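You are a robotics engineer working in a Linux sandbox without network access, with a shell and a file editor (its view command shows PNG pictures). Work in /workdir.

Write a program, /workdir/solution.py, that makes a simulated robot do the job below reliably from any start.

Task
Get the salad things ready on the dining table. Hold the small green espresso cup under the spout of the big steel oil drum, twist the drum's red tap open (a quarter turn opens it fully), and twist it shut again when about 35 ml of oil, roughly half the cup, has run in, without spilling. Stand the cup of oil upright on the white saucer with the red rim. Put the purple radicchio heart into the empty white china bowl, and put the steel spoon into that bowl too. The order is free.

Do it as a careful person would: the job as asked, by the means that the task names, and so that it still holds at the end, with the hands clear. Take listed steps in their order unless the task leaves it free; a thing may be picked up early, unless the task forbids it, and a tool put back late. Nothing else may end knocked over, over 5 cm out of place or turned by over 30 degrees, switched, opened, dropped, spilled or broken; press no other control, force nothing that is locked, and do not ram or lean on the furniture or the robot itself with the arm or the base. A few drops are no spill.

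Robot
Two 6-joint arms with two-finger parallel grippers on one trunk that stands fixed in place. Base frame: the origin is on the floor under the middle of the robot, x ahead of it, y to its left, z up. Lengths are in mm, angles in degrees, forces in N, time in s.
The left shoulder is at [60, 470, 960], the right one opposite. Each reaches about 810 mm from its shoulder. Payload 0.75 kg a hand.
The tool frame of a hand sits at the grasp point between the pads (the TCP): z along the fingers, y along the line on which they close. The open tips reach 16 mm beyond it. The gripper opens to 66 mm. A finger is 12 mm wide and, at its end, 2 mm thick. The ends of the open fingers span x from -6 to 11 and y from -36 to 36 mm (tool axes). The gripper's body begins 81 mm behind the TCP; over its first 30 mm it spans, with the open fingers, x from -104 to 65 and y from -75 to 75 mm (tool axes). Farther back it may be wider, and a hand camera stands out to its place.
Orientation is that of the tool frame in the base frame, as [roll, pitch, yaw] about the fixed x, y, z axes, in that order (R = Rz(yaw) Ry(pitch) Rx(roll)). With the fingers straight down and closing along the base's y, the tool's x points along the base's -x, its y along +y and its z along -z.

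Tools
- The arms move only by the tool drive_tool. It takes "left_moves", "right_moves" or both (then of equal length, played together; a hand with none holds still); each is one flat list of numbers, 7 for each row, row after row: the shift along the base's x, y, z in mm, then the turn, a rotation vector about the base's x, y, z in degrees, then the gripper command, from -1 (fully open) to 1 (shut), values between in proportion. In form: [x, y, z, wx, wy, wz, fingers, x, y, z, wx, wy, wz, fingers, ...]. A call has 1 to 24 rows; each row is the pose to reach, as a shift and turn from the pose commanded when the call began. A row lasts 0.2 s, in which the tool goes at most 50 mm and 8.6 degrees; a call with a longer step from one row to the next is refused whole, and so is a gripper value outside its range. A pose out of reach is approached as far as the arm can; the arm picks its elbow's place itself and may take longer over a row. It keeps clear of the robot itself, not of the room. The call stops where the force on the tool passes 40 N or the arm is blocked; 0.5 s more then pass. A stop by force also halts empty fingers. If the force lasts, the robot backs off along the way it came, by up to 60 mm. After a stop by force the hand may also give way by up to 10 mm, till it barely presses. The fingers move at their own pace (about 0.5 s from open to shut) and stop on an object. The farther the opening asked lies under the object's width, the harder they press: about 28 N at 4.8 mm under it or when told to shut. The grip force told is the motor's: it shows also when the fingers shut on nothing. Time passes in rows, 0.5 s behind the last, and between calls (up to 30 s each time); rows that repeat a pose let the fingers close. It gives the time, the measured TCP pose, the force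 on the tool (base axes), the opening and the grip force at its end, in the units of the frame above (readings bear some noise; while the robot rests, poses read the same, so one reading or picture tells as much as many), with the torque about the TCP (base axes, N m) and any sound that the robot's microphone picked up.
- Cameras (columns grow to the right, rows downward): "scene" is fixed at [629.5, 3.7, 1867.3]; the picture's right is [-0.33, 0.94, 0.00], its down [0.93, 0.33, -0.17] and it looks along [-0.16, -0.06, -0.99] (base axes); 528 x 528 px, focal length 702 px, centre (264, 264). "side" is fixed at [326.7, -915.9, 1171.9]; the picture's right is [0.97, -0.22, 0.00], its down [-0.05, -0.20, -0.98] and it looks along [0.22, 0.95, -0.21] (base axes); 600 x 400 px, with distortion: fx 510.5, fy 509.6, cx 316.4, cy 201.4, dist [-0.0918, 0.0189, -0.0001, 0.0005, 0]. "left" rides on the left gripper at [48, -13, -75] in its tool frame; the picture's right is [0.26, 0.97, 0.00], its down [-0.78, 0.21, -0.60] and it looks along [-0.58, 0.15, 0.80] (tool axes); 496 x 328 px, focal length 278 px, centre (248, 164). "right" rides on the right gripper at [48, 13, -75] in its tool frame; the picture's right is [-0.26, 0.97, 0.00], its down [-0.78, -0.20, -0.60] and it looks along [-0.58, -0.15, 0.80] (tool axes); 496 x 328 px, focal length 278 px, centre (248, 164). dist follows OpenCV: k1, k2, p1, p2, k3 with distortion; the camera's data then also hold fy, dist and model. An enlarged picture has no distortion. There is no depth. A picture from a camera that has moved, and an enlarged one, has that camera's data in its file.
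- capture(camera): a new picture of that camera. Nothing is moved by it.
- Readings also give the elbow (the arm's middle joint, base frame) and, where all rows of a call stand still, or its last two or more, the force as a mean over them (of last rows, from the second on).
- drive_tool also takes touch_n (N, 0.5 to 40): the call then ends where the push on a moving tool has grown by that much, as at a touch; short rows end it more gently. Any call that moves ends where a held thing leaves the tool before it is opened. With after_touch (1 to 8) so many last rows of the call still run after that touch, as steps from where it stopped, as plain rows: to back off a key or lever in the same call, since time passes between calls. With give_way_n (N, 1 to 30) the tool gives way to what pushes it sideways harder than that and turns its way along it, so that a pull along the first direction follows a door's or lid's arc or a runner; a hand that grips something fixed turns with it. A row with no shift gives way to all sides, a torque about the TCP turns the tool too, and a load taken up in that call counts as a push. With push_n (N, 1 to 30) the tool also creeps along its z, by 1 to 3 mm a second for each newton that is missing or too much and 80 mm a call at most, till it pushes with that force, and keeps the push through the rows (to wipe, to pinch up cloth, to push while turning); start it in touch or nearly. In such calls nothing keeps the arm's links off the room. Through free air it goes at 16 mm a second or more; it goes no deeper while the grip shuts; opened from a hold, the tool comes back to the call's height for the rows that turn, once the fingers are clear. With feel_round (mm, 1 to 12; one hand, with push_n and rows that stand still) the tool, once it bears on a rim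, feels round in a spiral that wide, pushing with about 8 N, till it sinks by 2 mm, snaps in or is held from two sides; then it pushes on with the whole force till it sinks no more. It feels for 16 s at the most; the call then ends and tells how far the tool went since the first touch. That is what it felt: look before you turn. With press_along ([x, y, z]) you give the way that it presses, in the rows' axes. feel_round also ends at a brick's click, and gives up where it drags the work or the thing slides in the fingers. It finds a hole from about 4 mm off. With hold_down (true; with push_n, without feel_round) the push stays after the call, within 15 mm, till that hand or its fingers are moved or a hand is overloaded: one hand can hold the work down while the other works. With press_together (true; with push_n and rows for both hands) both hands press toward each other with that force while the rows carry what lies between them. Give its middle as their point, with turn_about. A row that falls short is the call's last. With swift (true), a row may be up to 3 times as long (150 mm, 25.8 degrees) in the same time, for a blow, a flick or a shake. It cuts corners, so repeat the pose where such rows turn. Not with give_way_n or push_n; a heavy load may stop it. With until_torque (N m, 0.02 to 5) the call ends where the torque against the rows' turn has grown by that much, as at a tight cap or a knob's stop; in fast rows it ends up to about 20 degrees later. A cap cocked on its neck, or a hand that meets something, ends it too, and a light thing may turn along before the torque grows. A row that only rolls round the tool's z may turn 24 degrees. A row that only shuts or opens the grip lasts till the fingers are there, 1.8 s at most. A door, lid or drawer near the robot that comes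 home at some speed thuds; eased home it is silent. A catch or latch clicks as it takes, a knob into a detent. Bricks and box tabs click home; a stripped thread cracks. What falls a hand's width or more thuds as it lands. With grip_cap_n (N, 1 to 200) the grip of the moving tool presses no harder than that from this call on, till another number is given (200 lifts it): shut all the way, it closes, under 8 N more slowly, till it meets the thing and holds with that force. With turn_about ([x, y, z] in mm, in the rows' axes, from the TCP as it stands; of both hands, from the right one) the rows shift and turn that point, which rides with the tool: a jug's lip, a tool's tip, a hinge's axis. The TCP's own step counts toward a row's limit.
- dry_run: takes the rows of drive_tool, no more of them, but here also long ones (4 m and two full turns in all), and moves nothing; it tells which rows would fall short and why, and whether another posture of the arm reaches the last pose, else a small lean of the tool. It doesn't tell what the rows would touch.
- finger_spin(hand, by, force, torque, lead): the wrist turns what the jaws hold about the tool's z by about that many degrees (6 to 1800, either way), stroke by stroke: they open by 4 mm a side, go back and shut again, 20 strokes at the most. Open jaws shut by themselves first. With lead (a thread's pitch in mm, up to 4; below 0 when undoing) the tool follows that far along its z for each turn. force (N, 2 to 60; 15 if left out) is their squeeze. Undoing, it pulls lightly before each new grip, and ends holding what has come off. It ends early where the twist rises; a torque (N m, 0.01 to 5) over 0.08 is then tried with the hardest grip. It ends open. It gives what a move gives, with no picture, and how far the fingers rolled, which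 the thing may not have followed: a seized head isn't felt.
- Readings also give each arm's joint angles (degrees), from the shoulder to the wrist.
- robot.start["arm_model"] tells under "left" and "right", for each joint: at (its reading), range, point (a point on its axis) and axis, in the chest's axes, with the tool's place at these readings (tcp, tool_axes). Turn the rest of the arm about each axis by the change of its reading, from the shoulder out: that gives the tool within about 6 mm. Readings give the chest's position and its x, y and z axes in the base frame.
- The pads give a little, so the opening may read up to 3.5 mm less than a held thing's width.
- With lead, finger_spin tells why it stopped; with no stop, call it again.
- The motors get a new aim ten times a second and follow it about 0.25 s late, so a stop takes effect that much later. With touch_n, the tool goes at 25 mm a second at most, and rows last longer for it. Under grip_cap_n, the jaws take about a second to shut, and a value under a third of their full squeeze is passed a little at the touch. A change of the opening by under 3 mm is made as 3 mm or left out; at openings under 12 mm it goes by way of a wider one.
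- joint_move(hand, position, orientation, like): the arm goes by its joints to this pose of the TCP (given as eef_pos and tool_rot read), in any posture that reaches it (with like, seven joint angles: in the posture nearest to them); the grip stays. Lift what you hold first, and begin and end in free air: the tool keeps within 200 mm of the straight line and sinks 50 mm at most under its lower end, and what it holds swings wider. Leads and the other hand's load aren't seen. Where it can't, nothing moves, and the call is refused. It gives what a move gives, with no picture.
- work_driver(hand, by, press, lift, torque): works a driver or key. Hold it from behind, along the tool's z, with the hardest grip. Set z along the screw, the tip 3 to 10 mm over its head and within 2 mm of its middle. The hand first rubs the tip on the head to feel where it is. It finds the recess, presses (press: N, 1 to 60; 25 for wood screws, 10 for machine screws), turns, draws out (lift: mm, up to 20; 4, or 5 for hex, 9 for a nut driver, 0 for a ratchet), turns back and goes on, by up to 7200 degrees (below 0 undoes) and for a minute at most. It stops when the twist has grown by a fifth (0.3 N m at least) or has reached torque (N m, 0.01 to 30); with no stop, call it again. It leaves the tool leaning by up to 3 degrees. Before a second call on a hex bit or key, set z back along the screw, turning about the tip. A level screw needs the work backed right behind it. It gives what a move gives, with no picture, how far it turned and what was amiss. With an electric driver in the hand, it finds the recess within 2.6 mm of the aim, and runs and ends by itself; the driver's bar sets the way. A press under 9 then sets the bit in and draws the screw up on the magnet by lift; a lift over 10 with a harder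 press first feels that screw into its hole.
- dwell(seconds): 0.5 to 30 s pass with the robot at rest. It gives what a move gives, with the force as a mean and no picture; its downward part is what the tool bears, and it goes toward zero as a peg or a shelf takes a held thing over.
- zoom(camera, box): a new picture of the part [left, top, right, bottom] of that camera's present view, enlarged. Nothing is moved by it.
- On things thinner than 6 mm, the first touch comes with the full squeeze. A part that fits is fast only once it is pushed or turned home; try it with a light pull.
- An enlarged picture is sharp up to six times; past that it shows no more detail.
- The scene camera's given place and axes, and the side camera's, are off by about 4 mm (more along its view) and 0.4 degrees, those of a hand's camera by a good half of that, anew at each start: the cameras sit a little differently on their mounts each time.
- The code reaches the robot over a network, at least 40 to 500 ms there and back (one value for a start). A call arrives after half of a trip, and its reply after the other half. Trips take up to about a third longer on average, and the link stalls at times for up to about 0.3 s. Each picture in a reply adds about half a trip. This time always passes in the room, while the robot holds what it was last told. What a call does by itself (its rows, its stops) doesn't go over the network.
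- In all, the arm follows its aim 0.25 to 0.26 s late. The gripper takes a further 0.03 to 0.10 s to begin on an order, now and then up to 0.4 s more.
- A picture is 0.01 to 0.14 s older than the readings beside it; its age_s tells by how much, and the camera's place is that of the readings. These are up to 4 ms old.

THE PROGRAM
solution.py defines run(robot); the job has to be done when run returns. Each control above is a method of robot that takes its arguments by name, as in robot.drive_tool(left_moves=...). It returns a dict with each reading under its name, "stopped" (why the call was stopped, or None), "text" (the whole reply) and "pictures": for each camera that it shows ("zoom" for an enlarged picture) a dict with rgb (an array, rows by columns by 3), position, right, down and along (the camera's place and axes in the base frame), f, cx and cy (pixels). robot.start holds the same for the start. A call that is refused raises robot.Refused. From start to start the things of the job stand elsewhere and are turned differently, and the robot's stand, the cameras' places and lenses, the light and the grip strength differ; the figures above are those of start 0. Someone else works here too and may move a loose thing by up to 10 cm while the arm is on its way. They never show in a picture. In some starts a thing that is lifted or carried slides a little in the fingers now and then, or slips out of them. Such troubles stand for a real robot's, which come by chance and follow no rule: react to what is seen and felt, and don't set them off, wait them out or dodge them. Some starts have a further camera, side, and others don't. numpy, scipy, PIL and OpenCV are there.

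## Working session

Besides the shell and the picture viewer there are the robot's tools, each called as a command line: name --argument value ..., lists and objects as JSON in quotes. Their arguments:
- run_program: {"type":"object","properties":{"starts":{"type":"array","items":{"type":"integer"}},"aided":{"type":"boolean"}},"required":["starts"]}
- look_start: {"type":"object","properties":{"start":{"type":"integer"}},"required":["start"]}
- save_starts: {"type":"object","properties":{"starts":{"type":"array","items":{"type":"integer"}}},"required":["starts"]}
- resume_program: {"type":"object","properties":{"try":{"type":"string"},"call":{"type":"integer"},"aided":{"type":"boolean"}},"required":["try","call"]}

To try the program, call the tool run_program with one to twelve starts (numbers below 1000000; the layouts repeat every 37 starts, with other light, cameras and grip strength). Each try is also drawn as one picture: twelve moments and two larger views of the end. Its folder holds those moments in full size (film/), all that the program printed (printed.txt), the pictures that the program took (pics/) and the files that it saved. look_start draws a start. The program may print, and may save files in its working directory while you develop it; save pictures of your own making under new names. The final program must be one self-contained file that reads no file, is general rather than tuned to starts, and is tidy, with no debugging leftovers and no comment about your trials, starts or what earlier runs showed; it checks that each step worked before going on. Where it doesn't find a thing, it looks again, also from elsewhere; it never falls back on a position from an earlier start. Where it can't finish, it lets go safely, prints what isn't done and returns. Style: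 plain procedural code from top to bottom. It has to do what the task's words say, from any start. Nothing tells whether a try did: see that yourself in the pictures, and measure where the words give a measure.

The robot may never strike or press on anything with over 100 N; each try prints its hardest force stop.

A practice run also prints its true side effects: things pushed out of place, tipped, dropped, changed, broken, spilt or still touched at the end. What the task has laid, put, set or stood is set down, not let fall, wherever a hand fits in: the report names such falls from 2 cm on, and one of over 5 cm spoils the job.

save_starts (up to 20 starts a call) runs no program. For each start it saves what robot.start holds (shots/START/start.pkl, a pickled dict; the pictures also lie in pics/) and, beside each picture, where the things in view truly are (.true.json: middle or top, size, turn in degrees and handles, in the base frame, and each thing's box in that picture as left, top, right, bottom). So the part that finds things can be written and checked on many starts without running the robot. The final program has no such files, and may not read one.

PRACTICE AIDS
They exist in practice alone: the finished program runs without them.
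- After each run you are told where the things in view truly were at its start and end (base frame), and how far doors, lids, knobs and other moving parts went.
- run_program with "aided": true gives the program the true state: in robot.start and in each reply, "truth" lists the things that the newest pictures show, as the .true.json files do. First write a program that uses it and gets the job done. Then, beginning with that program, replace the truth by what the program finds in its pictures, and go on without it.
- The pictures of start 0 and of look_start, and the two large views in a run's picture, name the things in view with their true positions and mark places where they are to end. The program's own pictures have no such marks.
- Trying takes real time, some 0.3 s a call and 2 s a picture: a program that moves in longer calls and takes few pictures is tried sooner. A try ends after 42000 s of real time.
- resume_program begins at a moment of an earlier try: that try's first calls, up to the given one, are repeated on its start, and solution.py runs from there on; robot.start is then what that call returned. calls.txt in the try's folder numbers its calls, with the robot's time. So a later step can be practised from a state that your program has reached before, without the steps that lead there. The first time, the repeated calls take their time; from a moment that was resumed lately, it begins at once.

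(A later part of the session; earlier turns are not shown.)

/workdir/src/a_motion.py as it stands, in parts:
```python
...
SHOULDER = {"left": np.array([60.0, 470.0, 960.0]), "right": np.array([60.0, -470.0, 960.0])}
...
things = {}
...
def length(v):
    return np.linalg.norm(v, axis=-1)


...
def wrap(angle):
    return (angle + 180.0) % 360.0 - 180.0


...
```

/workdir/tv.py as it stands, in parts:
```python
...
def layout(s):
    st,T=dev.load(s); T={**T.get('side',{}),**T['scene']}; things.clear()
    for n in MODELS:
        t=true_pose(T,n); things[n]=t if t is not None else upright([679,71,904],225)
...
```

```bash
cd /workdir && ls runs/024_start0; (cat runs/024_start0/log.txt 2>/dev/null || cat runs/024_start0/printed.txt) | cut -c1-230
```

```text
calls.txt
film
film.png
k110_oil.pkl
k124_oil.pkl
k137_oil.pkl
o018_01_spoon.png
o040_02_radicchio.png
o042_03_radicchio.png
o061_04_cup.png
o063_05_cup.png
o079_06_topcup.png
o082_07_topcup.png
o084_08_lever.png
o086_09_lever.png
o097_10_topcup.png
o110_11_cup.png
o110_12_oil.png
o111_13_topcup.png
o124_14_cup.png
o124_15_oil.png
o137_16_cup.png
o137_17_oil.png
pics
printed.txt
solution.py
state_014_survey.pkl
state_033_put_in_bowl.pkl
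state_035_survey.pkl
state_054_put_in_bowl.pkl
state_055_survey.pkl
state_065_pick_cup.pkl
state_074_stand_beside_spout.pkl
state_079_hold_under_spout.pkl
state_096_feel_lever.pkl
state_110_measure_oil.pkl
state_124_measure_oil.pkl
state_137_measure_oil.pkl
state_140_fill_cup.pkl
state_140_work_tap.pkl
[4 4s] top lever [617.5  74.9 904.  224.9] q1.00 true [ 609.   71.  904. -135.    0.] err [ 8.5  3.9 -0. ]
[6 4s] top bowl [ 709.7 -216.2  864.     0. ] q0.94 true [ 700. -219.  864.  135.    0.] err [9.7 2.8 0. ]
[8 4s] top saucer [507.8  17.7 803.1  -0.1] q1.00 true [ 497.   15.  803. -154.    0.] err [10.8  2.7  0.1]
[10 4s] top radicchio [668.4 -32.3 816.   49.4] q1.00 true [ 658.  -35.  816. -135.    0.] err [10.4  2.7 -0. ]
[12 4s] top cup [407.  154.3 816.    1.7] q1.00 true [397.5 152.  816.  -47.    0. ] err [9.5 2.3 0. ]
[14 4s] top spoon [ 556.  -141.4  799.   211.3] q0.83 true [ 546. -146.  799. -149.    0.] err [10.   4.6 -0. ]
[15 4s] top spoon [ 556.3 -141.2  799.   211.3] q0.82 true [ 546. -146.  799. -149.    0.] err [10.3  4.8 -0. ]
[16 18s]   r 17 at [ 475.4 -191.8  915.9] [31. 73.  0.] err [-0.8 -1.8  1.5] rot 0.2 gap 66.0 q [34. 21. 91. -1. 51.  4.] F [-13.  -9.  -0.] sag [1.2 0.7] 
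[17 19s]   r 5 at [ 482.8 -185.1  871.4] [31. 73. -0.] err [0.9 1.4 1.5] rot 0.2 gap 66.0 q [34. 26. 92. -1. 45.  4.] F [3. 0. 7.] sag [1.3 0.4] 
[18 19s] near spoon [ 551.  -145.8  787.4  212.1   -0.7   -2. ] q0.90 true [ 546. -146.  799. -149.    0.] err [  5.    0.2 -11.6]
[19 22s]   r 8 at [ 550.8 -144.8  828.7] [27. 72. -5.] err [ 0.1  0.8 -2.5] rot 0.2 gap 33.2 q [34. 44. 69. -3. 49.  4.] F [-17. -11.   1.] sag [1.6 0.4] 
[20 24s]   r 6 at [ 551.2 -144.8  807.6] [27. 71. -5.] err [0.5 0.8 3.4] rot 0.2 gap 33.2 q [34. 46. 70. -3. 46.  3.] F [2. 2. 8.] sag [1.6 0.4] 
[21 26s]   r 7 at [ 551.4 -144.8  807.5] [27. 71. -5.] err [ 0.2 -0.   7.9] rot 0.1 gap 33.2 q [34. 46. 70. -3. 46.  3.] F [-8. -5. 14.] sag [1.6 0.4] 
[22 29s]   r 9 at [ 551.7 -144.5  807.4] [27. 71. -6.] err [ 0.5  0.3 13.8] rot 0.2 gap 33.0 q [34. 46. 70. -3. 45.  3.] F [-9. -6. 22.] sag [1.6 0.4] 
[23 30s]   r 2 at [ 551.5 -144.6  807.5] [27. 71. -6.] err [-0.2 -0.1  0.1] rot 0.2 gap 33.1 q [34. 46. 70. -3. 45.  4.] F [2. 1. 9.] sag [1.6 0.4] 
[23 30s] touch True
[24 33s] grip spoon True 6.5 bias [-6.6 -0.1  1.7]
[25 35s]   r 6 at [ 542.1 -145.6  864.6] [28. 71. -4.] err [ 1.1  0.3 -2.1] rot 0.2 gap 6.5 q [35. 39. 71. -3. 51.  3.] F [ 5.  3. -9.] sag [1.6 0.4] 
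[26 39s]   r 13 at [ 700.8 -215.5  927.4] [20. 47. -2.] err [-1.1  0.3 -1.2] rot 0.3 gap 6.5 q [22. 46. 54. -2. 36.  1.] F [-23.  -8.  -0.] sag [1.6 0.5] 
[27 39s] top bowl [ 711.5 -215.5  864.1    2.1] q0.95 true [ 700. -219.  864.  135.    0.] err [11.5  3.5  0.1]
[28 43s]   r 13 at [ 733.5 -205.6  854.3] [20. 46. -3.] err [ 1.8 -0.6  4.5] rot 0.8 gap 6.5 q [22. 60. 41. -3. 34.  1.] F [-29. -13.   4.] sag [1.6 0.5] 
[30 48s]   r 8 at [ 705.  -217.   929.2] [19. 46. -3.] err [ 1.9 -0.6 -3.5] rot 0.2 gap 33.6 q [22. 46. 54. -3. 35.  1.] F [27. 11. -3.] sag [1.6 0.5] 
[31 53s]   r 24 at [ 368.2 -416.  1069.3] [10. 53.  0.] err [-2.  -0.7  9.4] rot 2.1 gap 33.6 q [ 10. -32. 125.   1.  49.  -1.] F [13.  5.  3.] sag [1.  0.5] 
[32 53s] top bowl [ 710.1 -216.1  864.1   -0.2] q0.91 true [ 700. -219.  864.  135.    0.] err [10.1  2.9  0.1]
[33 53s] in bowl spoon True [ 743.9 -204.9  840.1  206.    27.9  -26.2] {'name': 'spoon', 'centre': [738.0, -207.0, 843.0], 'size': [189.0, 39.0, 18.0], 'yaw': -160.0, 'tilt': 33, 'foot_top_z': [783.0, 903.0], 'handles': [[759.0, 
[34 53s] top saucer [506.9  17.1 803.1   1. ] q1.00 true [ 497.   15.  803. -154.    0.] err [9.9 2.1 0.1]
[35 53s] top cup [407.1 154.3 816.    1.5] q1.00 true [397.5 152.  816.  -47.    0. ] err [9.6 2.3 0. ]
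[36 53s] top radicchio [668.4 -32.3 816.   49.4] q1.00 true [ 658.  -35.  816. -135.    0.] err [10.4  2.7 -0. ]
[38 64s]   r 25 at [595.1 -65.8 879.7] [24. 33. -7.] err [-1.1  0.6 -5.1] rot 0.6 gap 33.6 q [ 41.  43.  77. -76.  15.  77.] F [-10.  -9.   8.] sag [1.3 0.4] 
[39 66s]   r 5 at [614.  -56.6 841.4] [25. 32. -7.] err [-2.   0.7 -4. ] rot 0.4 gap 66.0 q [ 41.  51.  70. -80.  14.  81.] F [-11.  -8.  10.] sag [1.4 0.5] 
[40 66s] near radicchio [657.4 -40.2 812.2  49.7   0.   -0. ] q1.00 true [ 658.  -35.  816. -135.    0.] err [-0.6 -5.2 -3.8]
[41 68s]   r 4 at [631.2 -52.7 827.6] [25. 32. -7.] err [-0.7 -0.2 -1.2] rot 0.5 gap 66.0 q [ 39.  55.  64. -72.  13.  72.] F [-11.  -9.  10.] sag [1.4 0.6] 
[42 68s] near radicchio [656.3 -39.2 811.7  50.    0.   -0. ] q1.00 true [ 658.  -35.  816. -135.    0.] err [-1.7 -4.2 -4.3]
[43 70s]   r 7 at [651.6 -41.1 815.3] [26. 32. -6.] err [-0.5  0.1 -1.7] rot 0.6 gap 66.0 q [ 39.  62.  53. -54.  14.  54.] F [-12. -14.  10.] sag [1.4 0.6] 
[44 73s] grip radicchio True 57.7 bias [-10.8  -7.7  -5.3]
[45 75s]   r 6 at [627.3 -56.6 860.2] [25. 33. -7.] err [ 0.2 -2.3 -8.3] rot 0.7 gap 55.4 q [ 40.  51.  66. -60.  14.  60.] F [ 15.  15. -12.] sag [1.4 0.6] 
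[46 81s]   r 21 at [ 664.3 -239.2  932.8] [27. 65.  1.] err [1.1 0.8 0.2] rot 0.5 gap 55.4 q [20. 48. 43.  3. 64. -6.] F [-16.  -4.  -2.] sag [1.4 0.7] 
[47 81s] top bowl [ 711.7 -214.   864.1    6.9] q0.86 true [ 700. -219.  864.  135.    0.] err [11.7  5.   0.1]
[48 84s]   r 13 at [ 678.8 -232.6  848.2] [27. 66.  2.] err [-0.7 -0.8 -1.4] rot 0.4 gap 54.7 q [20. 57. 41.  4. 57. -6.] F [-24.  -9.   3.] sag [1.4 0.7] 
[50 89s]   r 8 at [ 663.2 -241.1  927.4] [27. 66.  2.] err [ 0.9 -0.3 -3.1] rot 0.1 gap 65.8 q [20. 48. 43.  3. 65. -6.] F [15.  6. -5.] sag [1.4 0.7] 
[52 96s]   r 25 at [ 368.  -415.6 1069.5] [10. 54. -0.] err [-2.2 -0.3  9.6] rot 1.3 gap 65.8 q [ 10. -31. 125.   0.  50.  -0.] F [11.  2.  6.] sag [0.8 0.4] 
[53 96s] top bowl [ 709.7 -216.3  864.1   -0.1] q0.94 true [ 700. -219.  864.  135.    0.] err [9.7 2.7 0.1]
[54 96s] in bowl radicchio True [ 692.2 -231.1  824.1   36.4    6.6   -8.6] {'name': 'radicchio heart', 'centre': [680.0, -235.0, 829.0], 'size': [60.0, 75.0, 52.0], 'yaw': 125.0, 'tilt': 17, 'foot_top_z': [790.0, 867.0]}
[55 96s] top saucer [506.9  19.3 803.2  -0.7] q0.97 true [ 497.   15.  803. -154.    0.] err [9.9 4.3 0.2]
[56 96s] top lever [616.6  73.9 904.  225. ] q1.00 true [ 609.   71.  904. -135.    0.] err [ 7.6  2.9 -0. ]
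[57 96s] top cup [407.  154.3 816.1   1.6] q1.00 true [397.5 152.  816.  -47.    0. ] err [9.5 2.3 0.1]
[59 104s]   l 29 at [328.4 167.6 894.4] [-11.  30.  -1.] err [ 0.6 -1.1  2.3] rot 0.6 gap 66.0 q [ 70.  12. 134.  84. -49. -40.] F [ 3. -3.  6.] sag [1.3 0.3] 
[60 106s]   l 5 at [349.  164.9 852.7] [-10.  30.   0.] err [-1.   0.2 -0.4] rot 0.2 gap 66.0 q [ 67.  21. 132.  75. -48. -31.] F [-6. 10.  6.] sag [1.3 0.3] 
[61 106s] near cup [393.4 139.1 819.1 312.    0.1  -0.7] q0.93 true [397.5 152.  816.  -47.    0. ] err [ -4.1 -13.    3.1]
[62 108s]   l 4 at [365.4 145.1 844.8] [-10.  29.   1.] err [-0.4  1.1  0.7] rot 0.2 gap 66.0 q [ 66.  25. 127.  74. -48. -32.] F [-6. 10.  7.] sag [1.2 0.4] 
[63 108s] near cup [393.8 139.1 819.5 312.   -1.4  -3.5] q0.76 true [397.5 152.  816.  -47.    0. ] err [ -3.7 -12.9   3.5]
[64 110s]   l 8 at [390.7 139.7 833.5] [-11.  26.  -1.] err [-0.2 -0.1  0.2] rot 0.2 gap 66.0 q [ 62.  30. 124.  67. -50. -27.] F [-6. 11.  7.] sag [1.2 0.4] 
[65 113s] grip cup True 52.6 bias [-13.3 -15.6   3.3]
[66 115s]   l 7 at [392.4 138.1 860.4] [-11.  26.  -1.] err [ 0.7 -1.   1. ] rot 0.4 gap 52.6 q [ 62.  25. 124.  70. -49. -31.] F [  5. -12. -13.] sag [1.2 0.3] 
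[67 120s]   l 22 at [542.7  94.5 855. ] [-33.  27.  -1.] err [-1.7  0.7 -4.3] rot 0.6 gap 52.6 q [ 40.  37. 100.  17. -21. -12.] F [-15.   9.   4.] sag [1.3 0.4] 
[68 122s]   l 5 at [542.4  96.1 838.6] [-33.  27.  -1.] err [-0.3  1.6 -2.4] rot 0.3 gap 52.6 q [ 40.  39. 100.  15. -22. -10.] F [-12.   7.   7.] sag [1.4 0.6] 
[69 124s]   l 7 at [543.4  96.  831.4] [-33.  27.  -1.] err [ 1.  -0.1  0.8] rot 0.3 gap 52.6 q [ 40.  40.  99.  15. -23. -10.] F [-11.  10.   8.] sag [1.4 0.6] 
[70 126s]   l 6 at [544.1  95.2 830.8] [-33.  26.  -0.] err [ 1.7 -0.9  6.2] rot 0.9 gap 52.6 q [ 40.  41.  99.  14. -24.  -9.] F [-2.  2.  8.] sag [1.4 0.6] 
[71 127s]   l 2 at [544.   95.  830.8] [-34.  26.  -0.] err [-0.1 -0.2  0. ] rot 0.2 gap 52.6 q [ 39.  41.  99.  13. -24.  -9.] F [-4.  2.  4.] sag [1.4 0.6] 
[71 127s] touch True
[73 129s] top cup [562.2 105.1 816.    0.2] q1.02 true [553.2 104.3 816.  -70.    1. ] err [8.9 0.8 0. ]
[74 132s] grip cup True 52.6 bias [-16.2 -11.3   1.3]
[75 133s]   l 4 at [544.2  94.4 835.7] [-34.  26.  -1.] err [-0.1 -0.5 -3.6] rot 0.3 gap 52.6 q [ 40.  40.  99.  14. -23.  -9.] F [  7.  -6. -13.] sag [1.7 0.4] 
[76 136s]   l 10 at [565.2  35.3 837.1] [-37.  26.  -0.] err [-0.8  0.5 -0.2] rot 0.3 gap 52.6 q [ 42.  47.  84.  19. -15. -16.] F [-11.   9.   7.] sag [1.6 0.5] 
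[77 137s]   l 3 at [565.6  35.2 834.2] [-37.  26.  -0.] err [-0.4  0.4 -0.1] rot 0.4 gap 52.6 q [ 42.  47.  83.  17. -15. -14.] F [-12.   9.   7.] sag [1.5 0.5] 
[78 140s]   swivel l [ 1.4  5.  10.4 16.7 23.3 29.6 35.  38.6 40.  40. ] -> 39.2 at [590.4  65.5 834.7] gap 52.6 dq [-3.43, -0.04, 0.0, -0.04, -0.71, 0.13, 0.62] F [-4.  3. -2.] tap -0.0 [609.0, 71.0, 902.0]
[79 140s] top cup [608.7  75.1 819.    0.2] q0.79 true [599.4  74.4 820.  -71.    0. ] err [ 9.3  0.7 -1. ]
[79 140s] cup offset 1.8
[79 140s] slant [18. 30.]
[81 148s]   r 23 at [586.4 -16.9 968.2] [ 63.  30. 180.] err [ 0.6 -1.2 -0.8] rot 0.5 gap 65.8 q [ 34.  43.  62.  54.  31. 114.] F [-15. -10.   1.] sag [1.4 0.7] 
[82 148s] top cup [609.5  75.5 819.    0.8] q0.79 true [600.4  74.4 821.  -71.    1. ] err [ 9.1  1.1 -2. ]
[82 148s] cup offset 1.9
[83 150s]   r 6 at [589.9   8.4 953.3] [ 63.  30. 180.] err [ 0.6 -0.6 -0.7] rot 0.5 gap 53.8 q [ 36.  48.  54.  50.  31. 119.] F [-20. -14.   1.] sag [1.5 0.7] 
[84 150s] near lever [608.4  84.5 896.  226.8   0.   -0.3] q0.96 true [ 609.   71.  904. -135.    0.] err [-0.6 13.5 -8. ]
[85 153s]   r 8 at [577.6  50.6 933.6] [ 63.  30. 180.] err [-0.7 -0.1 -1.2] rot 0.5 gap 53.8 q [ 40.  54.  47.  44.  29. 127.] F [-20. -15.   2.] sag [1.5 0.7] 
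[86 153s] near lever [605.7  74.1 907.2 226.    2.6   0.4] q1.00 true [ 609.   71.  904. -135.    0.] err [-3.3  3.1  3.2]
[87 154s]   r 4 at [574.7  42.5 939.6] [ 64.  30. 180.] err [-0.6  1.9 -5.6] rot 0.6 gap 53.8 q [ 39.  51.  50.  47.  29. 125.] F [25. 19. -6.] sag [2.  0.3] 
[89 158s]   r 7 at [574.2  41.9 935.1] [ 64.  30. 180.] err [-0.5 -0.3  3.3] rot 0.3 gap 5.8 q [ 39.  51.  51.  49.  28. 122.] F [-3. -2.  5.] sag [2.  0.3] 
[90 160s]   r 7 at [575.4  41.9 930.2] [ 63.  30. 180.] err [ 0.7 -0.3  4.4] rot 0.5 gap 5.8 q [ 39.  52.  51.  49.  28. 121.] F [ 0. -2.  5.] sag [2.  0.3] 
[91 162s]   r 8 at [574.5  41.7 921.6] [ 63.  30. 180.] err [-0.2 -0.5  1.8] rot 0.2 gap 5.8 q [ 39.  52.  52.  50.  27. 120.] F [-5. -3.  4.] sag [2.  0.3] 
[92 164s]   r 6 at [574.7  42.4 918.4] [ 64.  30. 180.] err [-0.   0.2  4.6] rot 0.6 gap 5.8 q [ 39.  53.  52.  52.  27. 119.] F [-18. -14.   5.] sag [2.  0.3] 
[93 166s]   r 8 at [575.4  42.4 918.2] [ 63.  29. 180.] err [ 0.7  0.2 10.4] rot 0.9 gap 5.8 q [ 39.  53.  52.  53.  26. 118.] F [-8. -7.  7.] sag [2.  0.3] 
[94 168s]   r 2 at [575.6  42.7 918.6] [ 63.  29. 180.] err [0.2 0.3 0.4] rot 0.2 gap 5.8 q [ 39.  53.  52.  53.  26. 117.] F [10.  6.  4.] sag [2.  0.3] 
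[94 168s] touch True
[95 169s]   r 5 at [575.4  42.5 929.4] [ 63.  30. 180.] err [-0.2 -0.2 -3.2] rot 0.3 gap 5.8 q [ 39.  52.  52.  50.  27. 121.] F [  2.   2. -10.] sag [2.  0.3] 
[96 171s]   r 7 at [553.3  13.3 931.9] [ 63.  30. 180.] err [-0.6  0.7 -0. ] rot 0.5 gap 38.3 q [ 38.  43.  67.  62.  24. 106.] F [19. 15. -6.] sag [2.  0.2] 
[96 171s] felt [605.9  75.5 898.9 225.    0.    0. ] scene [616.6  73.9 904.  225.    0.    0. ] true [ 609.   71.  904. -135.    0.    0.]
[97 171s] top cup [610.6  76.  819.   -0.1] q0.77 true [601.4  75.4 822.  -71.    1. ] err [ 9.2  0.6 -3. ]
[97 171s] cup offset 2.7
[98 174s]   r 7 at [554.1  12.2 907.3] [ 63.  30. 180.] err [ 0.2 -0.4  3.4] rot 0.4 gap 38.3 q [38. 45. 69. 70. 22. 98.] F [-2. -2.  5.] sag [1.7 0.4] 
[99 175s]   r 2 at [553.1  11.3 904.4] [ 63.  30. 180.] err [0.4 0.2 0.5] rot 0.4 gap 38.3 q [38. 45. 69. 70. 22. 98.] F [3. 2. 4.] sag [1.7 0.4] 
[100 177s]   r 8 at [575.7  41.  905.6] [ 62.  30. 180.] err [ 0.6 -1.4  1.7] rot 0.5 gap 38.3 q [ 39.  53.  53.  54.  25. 116.] F [-19. -14.   4.] sag [1.5 0.7] 
[101 178s]   r 2 at [575.1  40.4 903.7] [ 63.  30. 180.] err [-0.1 -0.1 -0.2] rot 0.4 gap 38.3 q [ 39.  53.  53.  53.  25. 118.] F [-0. -3.  3.] sag [1.5 0.5] 
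[102 180s]   swivel r [ 1.  11.5 19.  19. ] -> 3.5 at [572.7  42.9 903.2] gap 26.9 dq [0.33, -0.01, 0.0, 0.12, -0.07, -0.27, 0.04] F [ 9. -1. -1.] tap -0.0 [608.0, 73.0, 903.0]
[103 184s]   swivel r [ -0.5 -23.6 -41.7 -41.7 -41.7 -41.7 -41.7 -41.7 -41.7 -41.7 -41.7 -19.1   1.5  11.   18.5  18.5] -> 1.0 at [574.2  40.9 903.1] gap 26.8 dq [0.15, -0.03, 0.0, -0.01, -0.92, -0.02, 0.96] F [ -6. -10.  -0.] tap
[104 185s]   swivel r [ 0.5 15.5 27.5 27.5] -> 4.1 at [572.5  43.6 903.7] gap 27.2 dq [0.43, 0.02, 0.0, -0.11, -0.78, -0.24, 0.9] F [-10. -15.  -1.] tap -0.0 [607.0, 73.0, 902.0]
[105 186s]   swivel r [-0.5 -0.5 -0.5] -> 0.2 at [575.1  40.7 903.8] gap 38.3 dq [0.1, -0.04, 0.0, 0.06, -0.31, -0.29, 0.23] F [-10.  -7.  -1.] tap 0.0 [609.0, 72.0, 902.0]
[106 189s]   r 8 at [553.4  13.9 900.4] [  63.   30. -180.] err [-0.5  1.3 -3.5] rot 0.3 gap 38.3 q [38. 46. 68. 70. 23. 99.] F [17. 14. -8.] sag [1.8 0.4] 
[107 191s]   r 7 at [583.9 -17.1 923.9] [ 71.  25. 180.] err [ 0.2 -0.5  2.2] rot 0.4 gap 64.2 q [31. 48. 63. 76. 36. 88.] F [-19. -11.   4.] sag [1.5 0.6] 
[107 191s] twist 8 True
[108 191s] top lever [618.3  75.3 904.  225. ] q1.00 true [ 609.   72.  904. -135.    0.] err [ 9.3  3.3 -0. ]
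[110 191s] near cup [597.6  71.2 830.8   0.   -0.6  -1.8] q0.78 true [601.4  75.4 823.  -71.    1. ] err [-3.8 -4.2  7.8]
[110 191s] OIL 12.2 [597.4  71.7 830.7  -0.   -0.   -1.5] elev 46 {'name': 'espresso cup', 'centre': [605.0, 65.0, 823.0], 'size': [77.0, 55.0, 52.0], 'yaw': -71.0, 'tilt': 1, 'foot_top_z': [796.0, 850.0]}
[111 191s] top cup [610.5  76.  819.   -0.2] q0.78 true [601.4  75.4 823.  -71.    1. ] err [ 9.1  0.6 -4. ]
[111 191s] cup offset 2.5
[112 195s]   r 10 at [553.5  12.2 900.2] [  63.   30. -180.] err [-0.4 -0.4 -3.7] rot 0.6 gap 38.5 q [38. 46. 68. 69. 23. 99.] F [12.  7. -8.] sag [1.7 0.4] 
[113 196s]   r 2 at [554.7  13.7 903.7] [ 63.  30. 180.] err [-0.3  0.3 -0.2] rot 0.1 gap 38.5 q [38. 46. 68. 69. 23. 99.] F [-1.  0. -7.] sag [1.7 0.5] 
[114 198s]   r 8 at [575.6  41.2 905.5] [  63.   30. -180.] err [ 0.5 -1.2  1.6] rot 0.2 gap 38.5 q [ 39.  54.  53.  54.  26. 116.] F [-16. -13.   4.] sag [1.6 0.5] 
[115 199s]   r 2 at [575.8  41.2 904.9] [ 63.  30. 180.] err [0.7 0.4 1. ] rot 0.3 gap 38.5 q [ 39.  54.  53.  54.  26. 117.] F [2. 1. 4.] sag [1.6 0.3] 
[116 200s]   swivel r [ 1.  11.5 19.  19. ] -> 3.5 at [573.3  43.6 904.8] gap 26.4 dq [0.34, -0.14, 0.0, 0.42, 0.59, -0.52, -0.86] F [14.  4. -1.] tap -0.0 [608.0, 73.0, 903.0]
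[117 205s]   swivel r [ -0.5 -23.2 -41.  -41.  -41.  -41.  -41.  -41.  -41.  -41.  -41.  -41.  -41.  -18.7   1.5  11.   18.5  18.5] -> 1.2 at [574.1  41.2 902.5] gap 26.0 dq [0.13, -0.15, 0.0, 0.72, 0.61, -0.41, -0.78] F [ 3. -3. 
[118 206s]   swivel r [ 0.5 15.5 27.5 27.5] -> 3.5 at [572.6  43.  902.6] gap 26.5 dq [0.39, -0.14, 0.0, 0.55, -0.35, -0.46, 0.52] F [ 3. -7. -0.] tap -0.0 [608.0, 73.0, 903.0]
[119 207s]   swivel r [-0.5 -0.5 -0.5] -> 1.0 at [575.3  42.1 906.2] gap 37.6 dq [0.07, -0.05, 0.0, -0.11, -0.04, 0.06, 0.03] F [-14.  -9.  -0.] tap -0.0 [609.0, 72.0, 902.0]
[120 210s]   r 8 at [552.9  13.1 899.4] [ 63.  30. 180.] err [-1.   0.5 -4.5] rot 0.4 gap 37.6 q [38. 46. 69. 70. 23. 98.] F [18. 14. -8.] sag [1.9 0.4] 
[121 212s]   r 7 at [584.3 -17.  924.6] [ 71.  25. 179.] err [ 0.6 -0.4  2.9] rot 0.6 gap 64.0 q [31. 48. 63. 76. 36. 88.] F [-18. -10.   3.] sag [1.6 0.5] 
[121 212s] twist 10 True
[122 212s] top lever [618.6  75.9 904.  225.2] q0.97 true [ 609.   72.  904. -135.    0.] err [ 9.6  3.9 -0. ]
[124 212s] near cup [597.6  71.8 831.    0.   -0.6  -2. ] q0.79 true [601.4  75.4 823.  -71.    1. ] err [-3.9 -3.6  8. ]
[124 212s] OIL 25.9 [597.5  72.2 830.8   0.   -0.2  -1.9] elev 46 {'name': 'espresso cup', 'centre': [605.0, 65.0, 823.0], 'size': [77.0, 55.0, 52.0], 'yaw': -71.0, 'tilt': 1, 'foot_top_z': [796.0, 850.0]}
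[125 212s] top cup [610.6  76.1 819.   -0.2] q0.81 true [601.4  75.4 823.  -71.    1. ] err [ 9.1  0.7 -4. ]
[125 212s] cup offset 2.6
[126 216s]   r 10 at [553.8  12.6 901.6] [ 63.  30. 180.] err [-0.1 -0.  -2.3] rot 0.4 gap 39.0 q [38. 46. 68. 70. 23. 99.] F [16. 10. -8.] sag [1.8 0.4] 
[127 217s]   r 2 at [554.2  13.  903.3] [ 63.  30. 180.] err [-0.5 -0.3 -0.6] rot 0.2 gap 39.0 q [38. 46. 68. 69. 23. 99.] F [ 1.  1. -7.] sag [1.8 0.5] 
[128 219s]   r 8 at [576.   41.6 906.6] [ 63.  30. 180.] err [ 0.9 -0.8  2.7] rot 0.4 gap 39.0 q [ 39.  54.  53.  54.  26. 117.] F [-19. -15.   4.] sag [1.7 0.4] 
[129 220s]   r 2 at [574.5  40.9 902.9] [ 63.  30. 180.] err [-0.6  0.  -1. ] rot 0.1 gap 39.0 q [ 39.  54.  53.  54.  25. 116.] F [-1. -2.  3.] sag [1.7 0.6] 
[130 221s]   swivel r [ 1.  11.5 19.  19. ] -> 2.2 at [572.9  42.4 902.2] gap 26.6 dq [0.26, -0.04, 0.0, 0.15, -0.34, -0.31, 0.05] F [-3. -9. -1.] tap -0.0 [608.0, 73.0, 902.0]
[131 225s]   swivel r [ -1.8 -25.  -43.1 -43.1 -43.1 -43.1 -43.1 -43.1 -43.1 -20.4   0.2   9.7  17.2  17.2] -> 1.5 at [573.9  42.4 903.6] gap 26.5 dq [0.21, -0.07, 0.0, 0.18, 0.38, -0.58, -0.43] F [11.  1. -1.] tap -0.0 [609.0, 73
[132 226s]   swivel r [-1.8 -1.8 -1.8] -> 0.8 at [574.3  41.9 903.4] gap 37.6 dq [0.15, -0.01, 0.0, -0.02, -0.17, -0.33, -0.16] F [ 1.  2. -2.] tap 0.0 [609.0, 72.0, 902.0]
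[133 228s]   r 8 at [552.8  14.1 902.7] [ 63.  30. 180.] err [-1.1  1.5 -1.2] rot 0.5 gap 37.6 q [38. 46. 68. 70. 23. 98.] F [18. 14. -8.] sag [1.8 0.5] 
[134 230s]   r 7 at [584.3 -16.8 924.4] [ 70.  25. 179.] err [ 0.6 -0.2  2.7] rot 0.6 gap 64.6 q [31. 48. 63. 76. 36. 87.] F [-19. -10.   4.] sag [1.5 0.7] 
[134 230s] twist 6 True
[135 230s] top lever [618.8  75.8 904.  225.3] q0.95 true [ 609.   72.  904. -135.    0.] err [ 9.8  3.8 -0. ]
[137 230s] near cup [597.7  71.6 831.1   0.   -0.9  -2.2] q0.78 true [601.4  75.4 823.  -71.    1. ] err [-3.7 -3.8  8.1]
[137 230s] OIL 35.6 [597.7  71.9 831.1   0.   -0.6  -2.2] elev 45 {'name': 'espresso cup', 'centre': [605.0, 65.0, 823.0], 'size': [77.0, 55.0, 52.0], 'yaw': -71.0, 'tilt': 1, 'foot_top_z': [796.0, 850.0]}
[138 234s]   r 8 at [569.1 -61.8 999.4] [ 71.  25. 179.] err [ 1.   0.6 -0.9] rot 0.4 gap 64.6 q [28. 35. 72. 71. 40. 92.] F [19. 12. -5.] sag [1.5 0.7] 
[140 239s]   swivel l [ -1.4  -5.  -10.4 -16.7 -23.3 -29.6 -35.  -38.6 -40.  -40. ] -> -37.5 at [569.3  36.6 838.2] gap 52.6 dq [3.24, 0.05, 0.0, -0.13, 0.23, -0.04, -0.35] F [ 3. -3. -2.] tap 0.0 [609.0, 72.0, 902.0]
[141 239s] top saucer [507.1  16.9 803.2   0.3] q0.96 true [ 497.   15.  803. -154.    0.] err [10.1  1.9  0.2]
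[142 241s]   l 7 at [569.   36.6 854.7] [-37.  26.  -0.] err [-0.3  0.  -5.5] rot 0.5 gap 52.6 q [ 42.  45.  83.  20. -13. -17.] F [ 11.  -9. -12.] sag [1.9 0.4] 
[143 244s]   l 13 at [489.6   6.1 859.7] [-46.  26.  -0.] err [ 0.1 -0.9  2.2] rot 0.3 gap 52.6 q [ 48.  39.  95.   5. -18.  -4.] F [ 12. -15. -11.] sag [1.9 0.4] 
[144 244s] top saucer [508.1  18.2 803.2  -0.2] q0.87 true [ 497.   15.  803. -154.    0.] err [11.1  3.2  0.2]
[145 244s] top cup [508.3  14.3 842.2   0.1] q1.02 true [500.7  13.9 846.  -83.    1. ] err [ 7.6  0.4 -3.8]
[146 247s]   l 4 at [491.2   7.1 857.7] [-46.  25.  -0.] err [1.6 1.  4. ] rot 0.5 gap 52.0 q [ 48.  40.  95.   5. -19.  -4.] F [-6.  8.  6.] sag [1.6 0.4] 
[147 249s]   l 7 at [491.1   6.8 851.9] [-46.  25.  -0.] err [-0.1 -0.3  2.2] rot 0.2 gap 52.0 q [ 48.  41.  94.   5. -20.  -4.] F [-8.  7.  6.] sag [1.6 0.4] 
[148 251s]   l 7 at [491.5   7.6 845.6] [-46.  25.  -0.] err [0.3 0.5 1.9] rot 0.3 gap 52.0 q [ 47.  41.  94.   4. -20.  -3.] F [-8.  7.  6.] sag [1.6 0.4] 
[149 253s]   l 6 at [492.2   8.4 838.4] [-46.  25.  -0.] err [1.  1.3 0.7] rot 0.1 gap 52.0 q [ 47.  42.  94.   5. -21.  -3.] F [-9. 10.  6.] sag [1.6 0.4] 
[150 255s]   l 6 at [492.7   7.4 836.9] [-45.  25.  -0.] err [1.5 0.3 5.2] rot 0.4 gap 52.0 q [ 47.  43.  94.   5. -22.  -3.] F [-10.  13.   9.] sag [1.6 0.4] 
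[151 257s]   l 8 at [493.3   5.1 835.1] [-46.  24.  -0.] err [ 2.1 -2.   9.4] rot 1.4 gap 52.0 q [ 47.  43.  94.   4. -23.  -3.] F [-11.  11.   8.] sag [1.6 0.4] 
[152 258s]   l 2 at [493.7   5.  835. ] [-46.  24.  -0.] err [ 0.4 -0.1 -0.1] rot 0.2 gap 52.0 q [ 47.  44.  94.   4. -23.  -3.] F [-5.  6.  4.] sag [1.6 0.4] 
[152 258s] touch True
[154 263s]   l 7 at [469.6  32.4 898.3] [-45.  23.  -0.] err [ 2.2 -0.1  4.6] rot 0.7 gap 66.0 q [ 48.  30. 104.   5. -21.  -4.] F [ 12. -12. -11.] sag [1.6 0.4] 
[155 268s]   l 24 at [ 368.7  416.5 1070.8] [-10.  53.   0.] err [-1.5  1.2 10.9] rot 2.3 gap 66.0 q [ 10. -32. 125.   0.  49.  -0.] F [13. -4.  4.] sag [1.  0.4] 
[156 268s] top saucer [507.   19.3 803.3   0.3] q0.97 true [ 497.   15.  803. -154.    0.] err [10.   4.3  0.3]
[157 268s] top cup [513.9  14.  824.3   0.4] q1.00 true [505.1  12.8 824.  -80.    0. ] err [8.8 1.2 0.3]
[157 268s] on saucer True [513.9  14.  824.3 282.    0.    0. ] {'name': 'espresso cup', 'centre': [507.0, 2.0, 824.0], 'size': [77.0, 55.0, 52.0], 'yaw': -80.0, 'tilt': 0, 'foot_top_z': [798.0, 850.0]}
[157 268s] end
```

```bash
cd /workdir && cat > tl3.py <<'E'
exec(open('tv.py').read().split("def one")[0])
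for s in range(27):
    layout(s); lv=things['lever']
    o=f'{s:2d} pivot {lv[:2].round().astype(int)} '
    for n in ('saucer','cup','radicchio','spoon','bowl'):
        p=things[n][:3]
        o+=f'| {n[:3]} {p[0]:4.0f},{p[1]:4.0f} L{length((p-SHOULDER["left"])[:2]):4.0f} R{length((p-SHOULDER["right"])[:2]):4.0f} '
    o+=f" cupyaw {wrap(things['cup'][3]):.0f} spoon {wrap(things['spoon'][3]):.0f}"
    print(o)
E
python tl3.py; ls runs/*/o*spoon.png; grep -h "near spoon\|grip spoon\|grip radic\|near radic" runs/0{19,24}*/printed.txt | cut -c1-200
```

```text
 0 pivot [609  71] | sau  497,  15 L 631 R 653 | cup  397, 152 L 464 R 708 | rad  658, -35 L 783 R 739 | spo  546,-146 L 785 R 584 | bow  700,-219 L 940 R 687  cupyaw -47 spoon -149
 1 pivot [608  71] | sau  354,  48 L 514 R 596 | cup  468, 126 L 533 R 722 | rad  658, -35 L 783 R 739 | spo  515, -81 L 715 R 599 | bow  700,-219 L 940 R 687  cupyaw 135 spoon -72
 2 pivot [608  71] | sau  381,   4 L 566 R 572 | cup  475,  89 L 564 R 696 | rad  658, -35 L 783 R 739 | spo  505, -98 L 722 R 580 | bow  700,-219 L 940 R 687  cupyaw 140 spoon -158
 3 pivot [679  71] | sau  432,  53 L 559 R 642 | cup  539, 126 L 589 R 765 | rad  672, -69 L 816 R 732 | spo  557, -47 L 717 R 653 | bow  771,-219 L 990 R 754  cupyaw 135 spoon 50
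 4 pivot [608  71] | sau  494,   8 L 634 R 646 | cup  468, 126 L 533 R 722 | rad  658, -35 L 783 R 739 | spo  530,-136 L 767 R 577 | bow  700,-219 L 940 R 687  cupyaw 135 spoon -151
 5 pivot [608  71] | sau  398,  -4 L 582 R 576 | cup  468, 126 L 533 R 722 | rad  658, -35 L 783 R 739 | spo  526,-103 L 739 R 593 | bow  700,-219 L 940 R 687  cupyaw 135 spoon -166
 6 pivot [608  71] | sau  339,  36 L 516 R 578 | cup  441, 110 L 524 R 694 | rad  614, -59 L 766 R 690 | spo  465, -72 L 677 R 568 | bow  700,-219 L 940 R 687  cupyaw 137 spoon 30
 7 pivot [608  71] | sau  374,   2 L 564 R 567 | cup  468, 126 L 533 R 722 | rad  658, -35 L 783 R 739 | spo  499, -81 L 705 R 587 | bow  700,-219 L 940 R 687  cupyaw 135 spoon 23
 8 pivot [608  71] | sau  363,  17 L 545 R 574 | cup  453, 123 L 525 R 711 | rad  658, -35 L 783 R 739 | spo  494, -99 L 716 R 571 | bow  700,-219 L 940 R 687  cupyaw 132 spoon -167
 9 pivot [608  71] | sau  443, -16 L 619 R 594 | cup  403, 148 L 471 R 707 | rad  658, -35 L 783 R 739 | spo  548,-139 L 780 R 590 | bow  700,-219 L 940 R 687  cupyaw -52 spoon -119
10 pivot [608 142] | sau  379,  65 L 516 R 623 | cup  468, 197 L 491 R 782 | rad  658,  35 L 739 R 783 | spo  487,   2 L 634 R 636 | bow  700,-148 L 890 R 716  cupyaw 135 spoon 53
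11 pivot [608  71] | sau  368,  43 L 526 R 598 | cup  468, 126 L 533 R 722 | rad  658, -35 L 783 R 739 | spo  512, -98 L 726 R 585 | bow  700,-219 L 940 R 687  cupyaw 135 spoon -179
12 pivot [608  71] | sau  496,  -3 L 643 R 639 | cup  447, 124 L 519 R 709 | rad  658, -35 L 783 R 739 | spo  483,-136 L 739 R 539 | bow  700,-219 L 940 R 687  cupyaw 128 spoon 130
13 pivot [608  71] | sau  380,  13 L 558 R 579 | cup  468, 126 L 533 R 722 | rad  658, -35 L 783 R 739 | spo  527,-112 L 746 R 588 | bow  700,-219 L 940 R 687  cupyaw 135 spoon 76
14 pivot [644 106] | sau  385,  91 L 499 R 648 | cup  530,  96 L 601 R 736 | rad  609,  24 L 707 R 739 | spo  526, -66 L 710 R 617 | bow  735,-184 L 940 R 733  cupyaw 120 spoon -23
15 pivot [608  71] | sau  354,  24 L 534 R 575 | cup  467, 107 L 545 R 706 | rad  658, -35 L 783 R 739 | spo  461, -23 L 635 R 601 | bow  700,-219 L 940 R 687  cupyaw -127 spoon -134
16 pivot [608  71] | sau  366,  43 L 525 R 597 | cup  468, 126 L 533 R 722 | rad  658, -35 L 783 R 739 | spo  496,-107 L 723 R 567 | bow  700,-219 L 940 R 687  cupyaw 135 spoon 1
17 pivot [608  71] | sau  409, -11 L 594 R 577 | cup  468, 126 L 533 R 722 | rad  658, -35 L 783 R 739 | spo  552,-135 L 780 R 595 | bow  700,-219 L 940 R 687  cupyaw 135 spoon 48
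18 pivot [608  71] | sau  403,   4 L 579 R 585 | cup  468, 126 L 533 R 722 | rad  658, -35 L 783 R 739 | spo  530,-132 L 764 R 579 | bow  700,-219 L 940 R 687  cupyaw 135 spoon 36
19 pivot [608  71] | sau  416, 103 L 511 R 675 | cup  518,  48 L 623 R 692 | rad  658, -35 L 783 R 739 | spo  520, -89 L 724 R 597 | bow  700,-219 L 940 R 687  cupyaw -46 spoon 146
20 pivot [608  71] | sau  491,  -4 L 641 R 635 | cup  468, 126 L 533 R 722 | rad  658, -35 L 783 R 739 | spo  516,-120 L 746 R 575 | bow  700,-219 L 940 R 687  cupyaw 135 spoon -135
21 pivot [608  71] | sau  382,  28 L 547 R 593 | cup  451, 111 L 530 R 700 | rad  658, -35 L 783 R 739 | spo  491, -75 L 695 R 585 | bow  700,-219 L 940 R 687  cupyaw -48 spoon -138
22 pivot [608  71] | sau  331,  37 L 511 R 575 | cup  422,  96 L 521 R 672 | rad  658, -35 L 783 R 739 | spo  529,-118 L 752 R 586 | bow  700,-219 L 940 R 687  cupyaw -53 spoon -134
23 pivot [608  71] | sau  388,  -8 L 580 R 567 | cup  468, 126 L 533 R 722 | rad  658, -35 L 783 R 739 | spo  513,-110 L 736 R 579 | bow  700,-219 L 940 R 687  cupyaw 135 spoon 74
24 pivot [608  71] | sau  375,  -4 L 569 R 562 | cup  468, 126 L 533 R 722 | rad  658, -35 L 783 R 739 | spo  532,-137 L 769 R 578 | bow  700,-219 L 940 R 687  cupyaw 135 spoon 30
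25 pivot [608  71] | sau  443, -21 L 623 R 590 | cup  468, 126 L 533 R 722 | rad  658, -35 L 783 R 739 | spo  516,-120 L 746 R 575 | bow  700,-219 L 940 R 687  cupyaw 135 spoon -135
26 pivot [679  71] | sau  453,  28 L 591 R 634 | cup  508, 124 L 566 R 743 | rad  673, -61 L 811 R 737 | spo  569, -17 L 704 R 681 | bow  771,-219 L 990 R 754  cupyaw -31 spoon 54
runs/018_start7/o018_01_spoon.png
runs/019_start1/o019_01_spoon.png
runs/019_start7/o018_01_spoon.png
runs/024_start0/o018_01_spoon.png
runs/024_start10/o018_01_spoon.png
runs/024_start14/o019_01_spoon.png
runs/024_start14/o038_02_spoon.png
runs/024_start3/o018_01_spoon.png
[19 29s] near spoon [507.9 -83.9 784.3 290.9  -1.5   2.4] q0.86 true [515. -81. 799. -72.   0.] err [ -7.1  -2.9 -14.7]
[24 43s] grip spoon True 6.5 bias [-18.4  -9.8   0.5]
[39 82s] near radicchio [662.9 -48.5 816.6  48.5   0.   -0. ] q1.06 true [ 658.  -35.  816. -135.    0.] err [  4.9 -13.5   0.6]
[41 85s] near radicchio [662.7 -47.4 814.1  48.9   0.   -0. ] q0.98 true [ 658.  -35.  816. -135.    0.] err [  4.7 -12.4  -1.9]
[43 92s] grip radicchio True 59.0 bias [ -7.5 -17.5  -4.8]
[18 17s] near spoon [512.7 -80.  787.   19.7  -1.1  -1.9] q0.86 true [499. -81. 799.  23.   0.] err [ 13.7   1.  -12. ]
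[23 28s] grip spoon True 4.1 bias [12.8  5.6  0.2]
[39 65s] near radicchio [654.4 -42.9 814.7  52.6   0.   -0. ] q0.97 true [ 658.  -35.  816. -135.    0.] err [-3.6 -7.9 -1.3]
[41 67s] near radicchio [655.8 -42.6 814.1  52.3   0.   -0. ] q1.05 true [ 658.  -35.  816. -135.    0.] err [-2.2 -7.6 -1.9]
[43 72s] grip radicchio True 56.4 bias [-1.1 -3.4 -3.1]
[18 19s] near spoon [ 551.  -145.8  787.4  212.1   -0.7   -2. ] q0.90 true [ 546. -146.  799. -149.    0.] err [  5.    0.2 -11.6]
[24 33s] grip spoon True 6.5 bias [-6.6 -0.1  1.7]
[40 66s] near radicchio [657.4 -40.2 812.2  49.7   0.   -0. ] q1.00 true [ 658.  -35.  816. -135.    0.] err [-0.6 -5.2 -3.8]
[42 68s] near radicchio [656.3 -39.2 811.7  50.    0.   -0. ] q1.00 true [ 658.  -35.  816. -135.    0.] err [-1.7 -4.2 -4.3]
[44 73s] grip radicchio True 57.7 bias [-10.8  -7.7  -5.3]
[18 19s] near spoon [506.9  16.1 776.1  52.5   0.6  -1.9] q0.94 true [487.   2. 799.  53.   0.] err [ 19.9  14.1 -22.9]
[24 32s] grip spoon True 3.3 bias [ 3.4 13.8  1.9]
[44 78s] near radicchio [649.4  42.8 811.7  52.9   0.   -0. ] q1.02 true [ 658.   35.  816. -135.    0.] err [-8.6  7.8 -4.3]
[46 80s] near radicchio [654.9  44.9 813.1  52.8   0.   -0. ] q0.98 true [ 658.   35.  816. -135.    0.] err [-3.1  9.9 -2.9]
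[48 86s] grip radicchio False 0.0 bias [ 3.4 13.8  1.9]
[57 109s] near radicchio [671.2  64.2 815.5  12.2   0.   -0. ] q1.08 true [ 676.   55.  816. -172.    0.] err [-4.8  9.2 -0.5]
[59 111s] near radicchio [674.2  63.4 818.3  12.4   0.   -0. ] q1.00 true [ 676.   55.  816. -172.    0.] err [-1.8  8.4  2.3]
[61 118s] grip radicchio False 0.0 bias [ 3.4 13.8  1.9]
[74 148s] near radicchio [669.2  63.9 816.9  14.2   0.   -0. ] q1.02 true [ 675.   55.  816. -172.    0.] err [-5.8  8.9  0.9]
[76 149s] near radicchio [673.   63.5 818.8  14.4   0.   -0. ] q1.00 true [ 675.   55.  816. -172.    0.] err [-2.   8.5  2.8]
[78 157s] grip radicchio False 0.0 bias [ 3.4 13.8  1.9]
[88 181s] near radicchio [654.3  48.9 798.5  14.2   0.    0. ] q0.00 true [ 675.   55.  816. -172.    0.] err [-20.7  -6.1 -17.5]
[19 20s] near spoon [527.3 -67.4 798.2 337.   -0.2   2.1] q0.93 true [526. -66. 799. -23.   0.] err [ 1.3 -1.4 -0.8]
[25 32s] grip spoon True 6.2 bias [ 1.3 -0.8  0.9]
[38 60s] near spoon [532.7 -22.4 791.4 347.5  -2.   -1.4] q0.89 true [527. -20. 799. -14.   0.] err [ 5.7 -2.4 -7.6]
[44 74s] grip spoon True 5.6 bias [7.1 1.3 2.5]
[61 106s] near radicchio [611.6  14.6 814.8  54.9   0.    0. ] q1.00 true [ 609.   24.  816. -133.    1.] err [ 2.6 -9.4 -1.2]
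[63 108s] near radicchio [615.   17.8 814.5  54.6   0.   -0. ] q1.05 true [ 609.   24.  816. -133.    1.] err [ 6.  -6.2 -1.5]
[65 113s] grip radicchio True 56.6 bias [ 5.1 -1.4 -2.8]
[18 20s] near spoon [568.4 -35.6 795.1  50.8   2.9  -1.3] q0.93 true [557. -47. 799.  50.   0.] err [11.4 11.4 -3.9]
[24 34s] grip spoon True 3.8 bias [14.3  5.2  3.5]
[44 78s] near radicchio [656.8 -61.1 813.9  18.    0.   -0. ] q1.02 true [ 672.  -69.  816. -168.    0.] err [-15.2   7.9  -2.1]
[46 80s] near radicchio [659.6 -61.4 814.7  17.8   0.   -0. ] q1.00 true [ 672.  -69.  816. -168.    0.] err [-12.4   7.6  -1.3]
[48 86s] grip radicchio True 56.3 bias [-13.3   4.5  -2.8]
```

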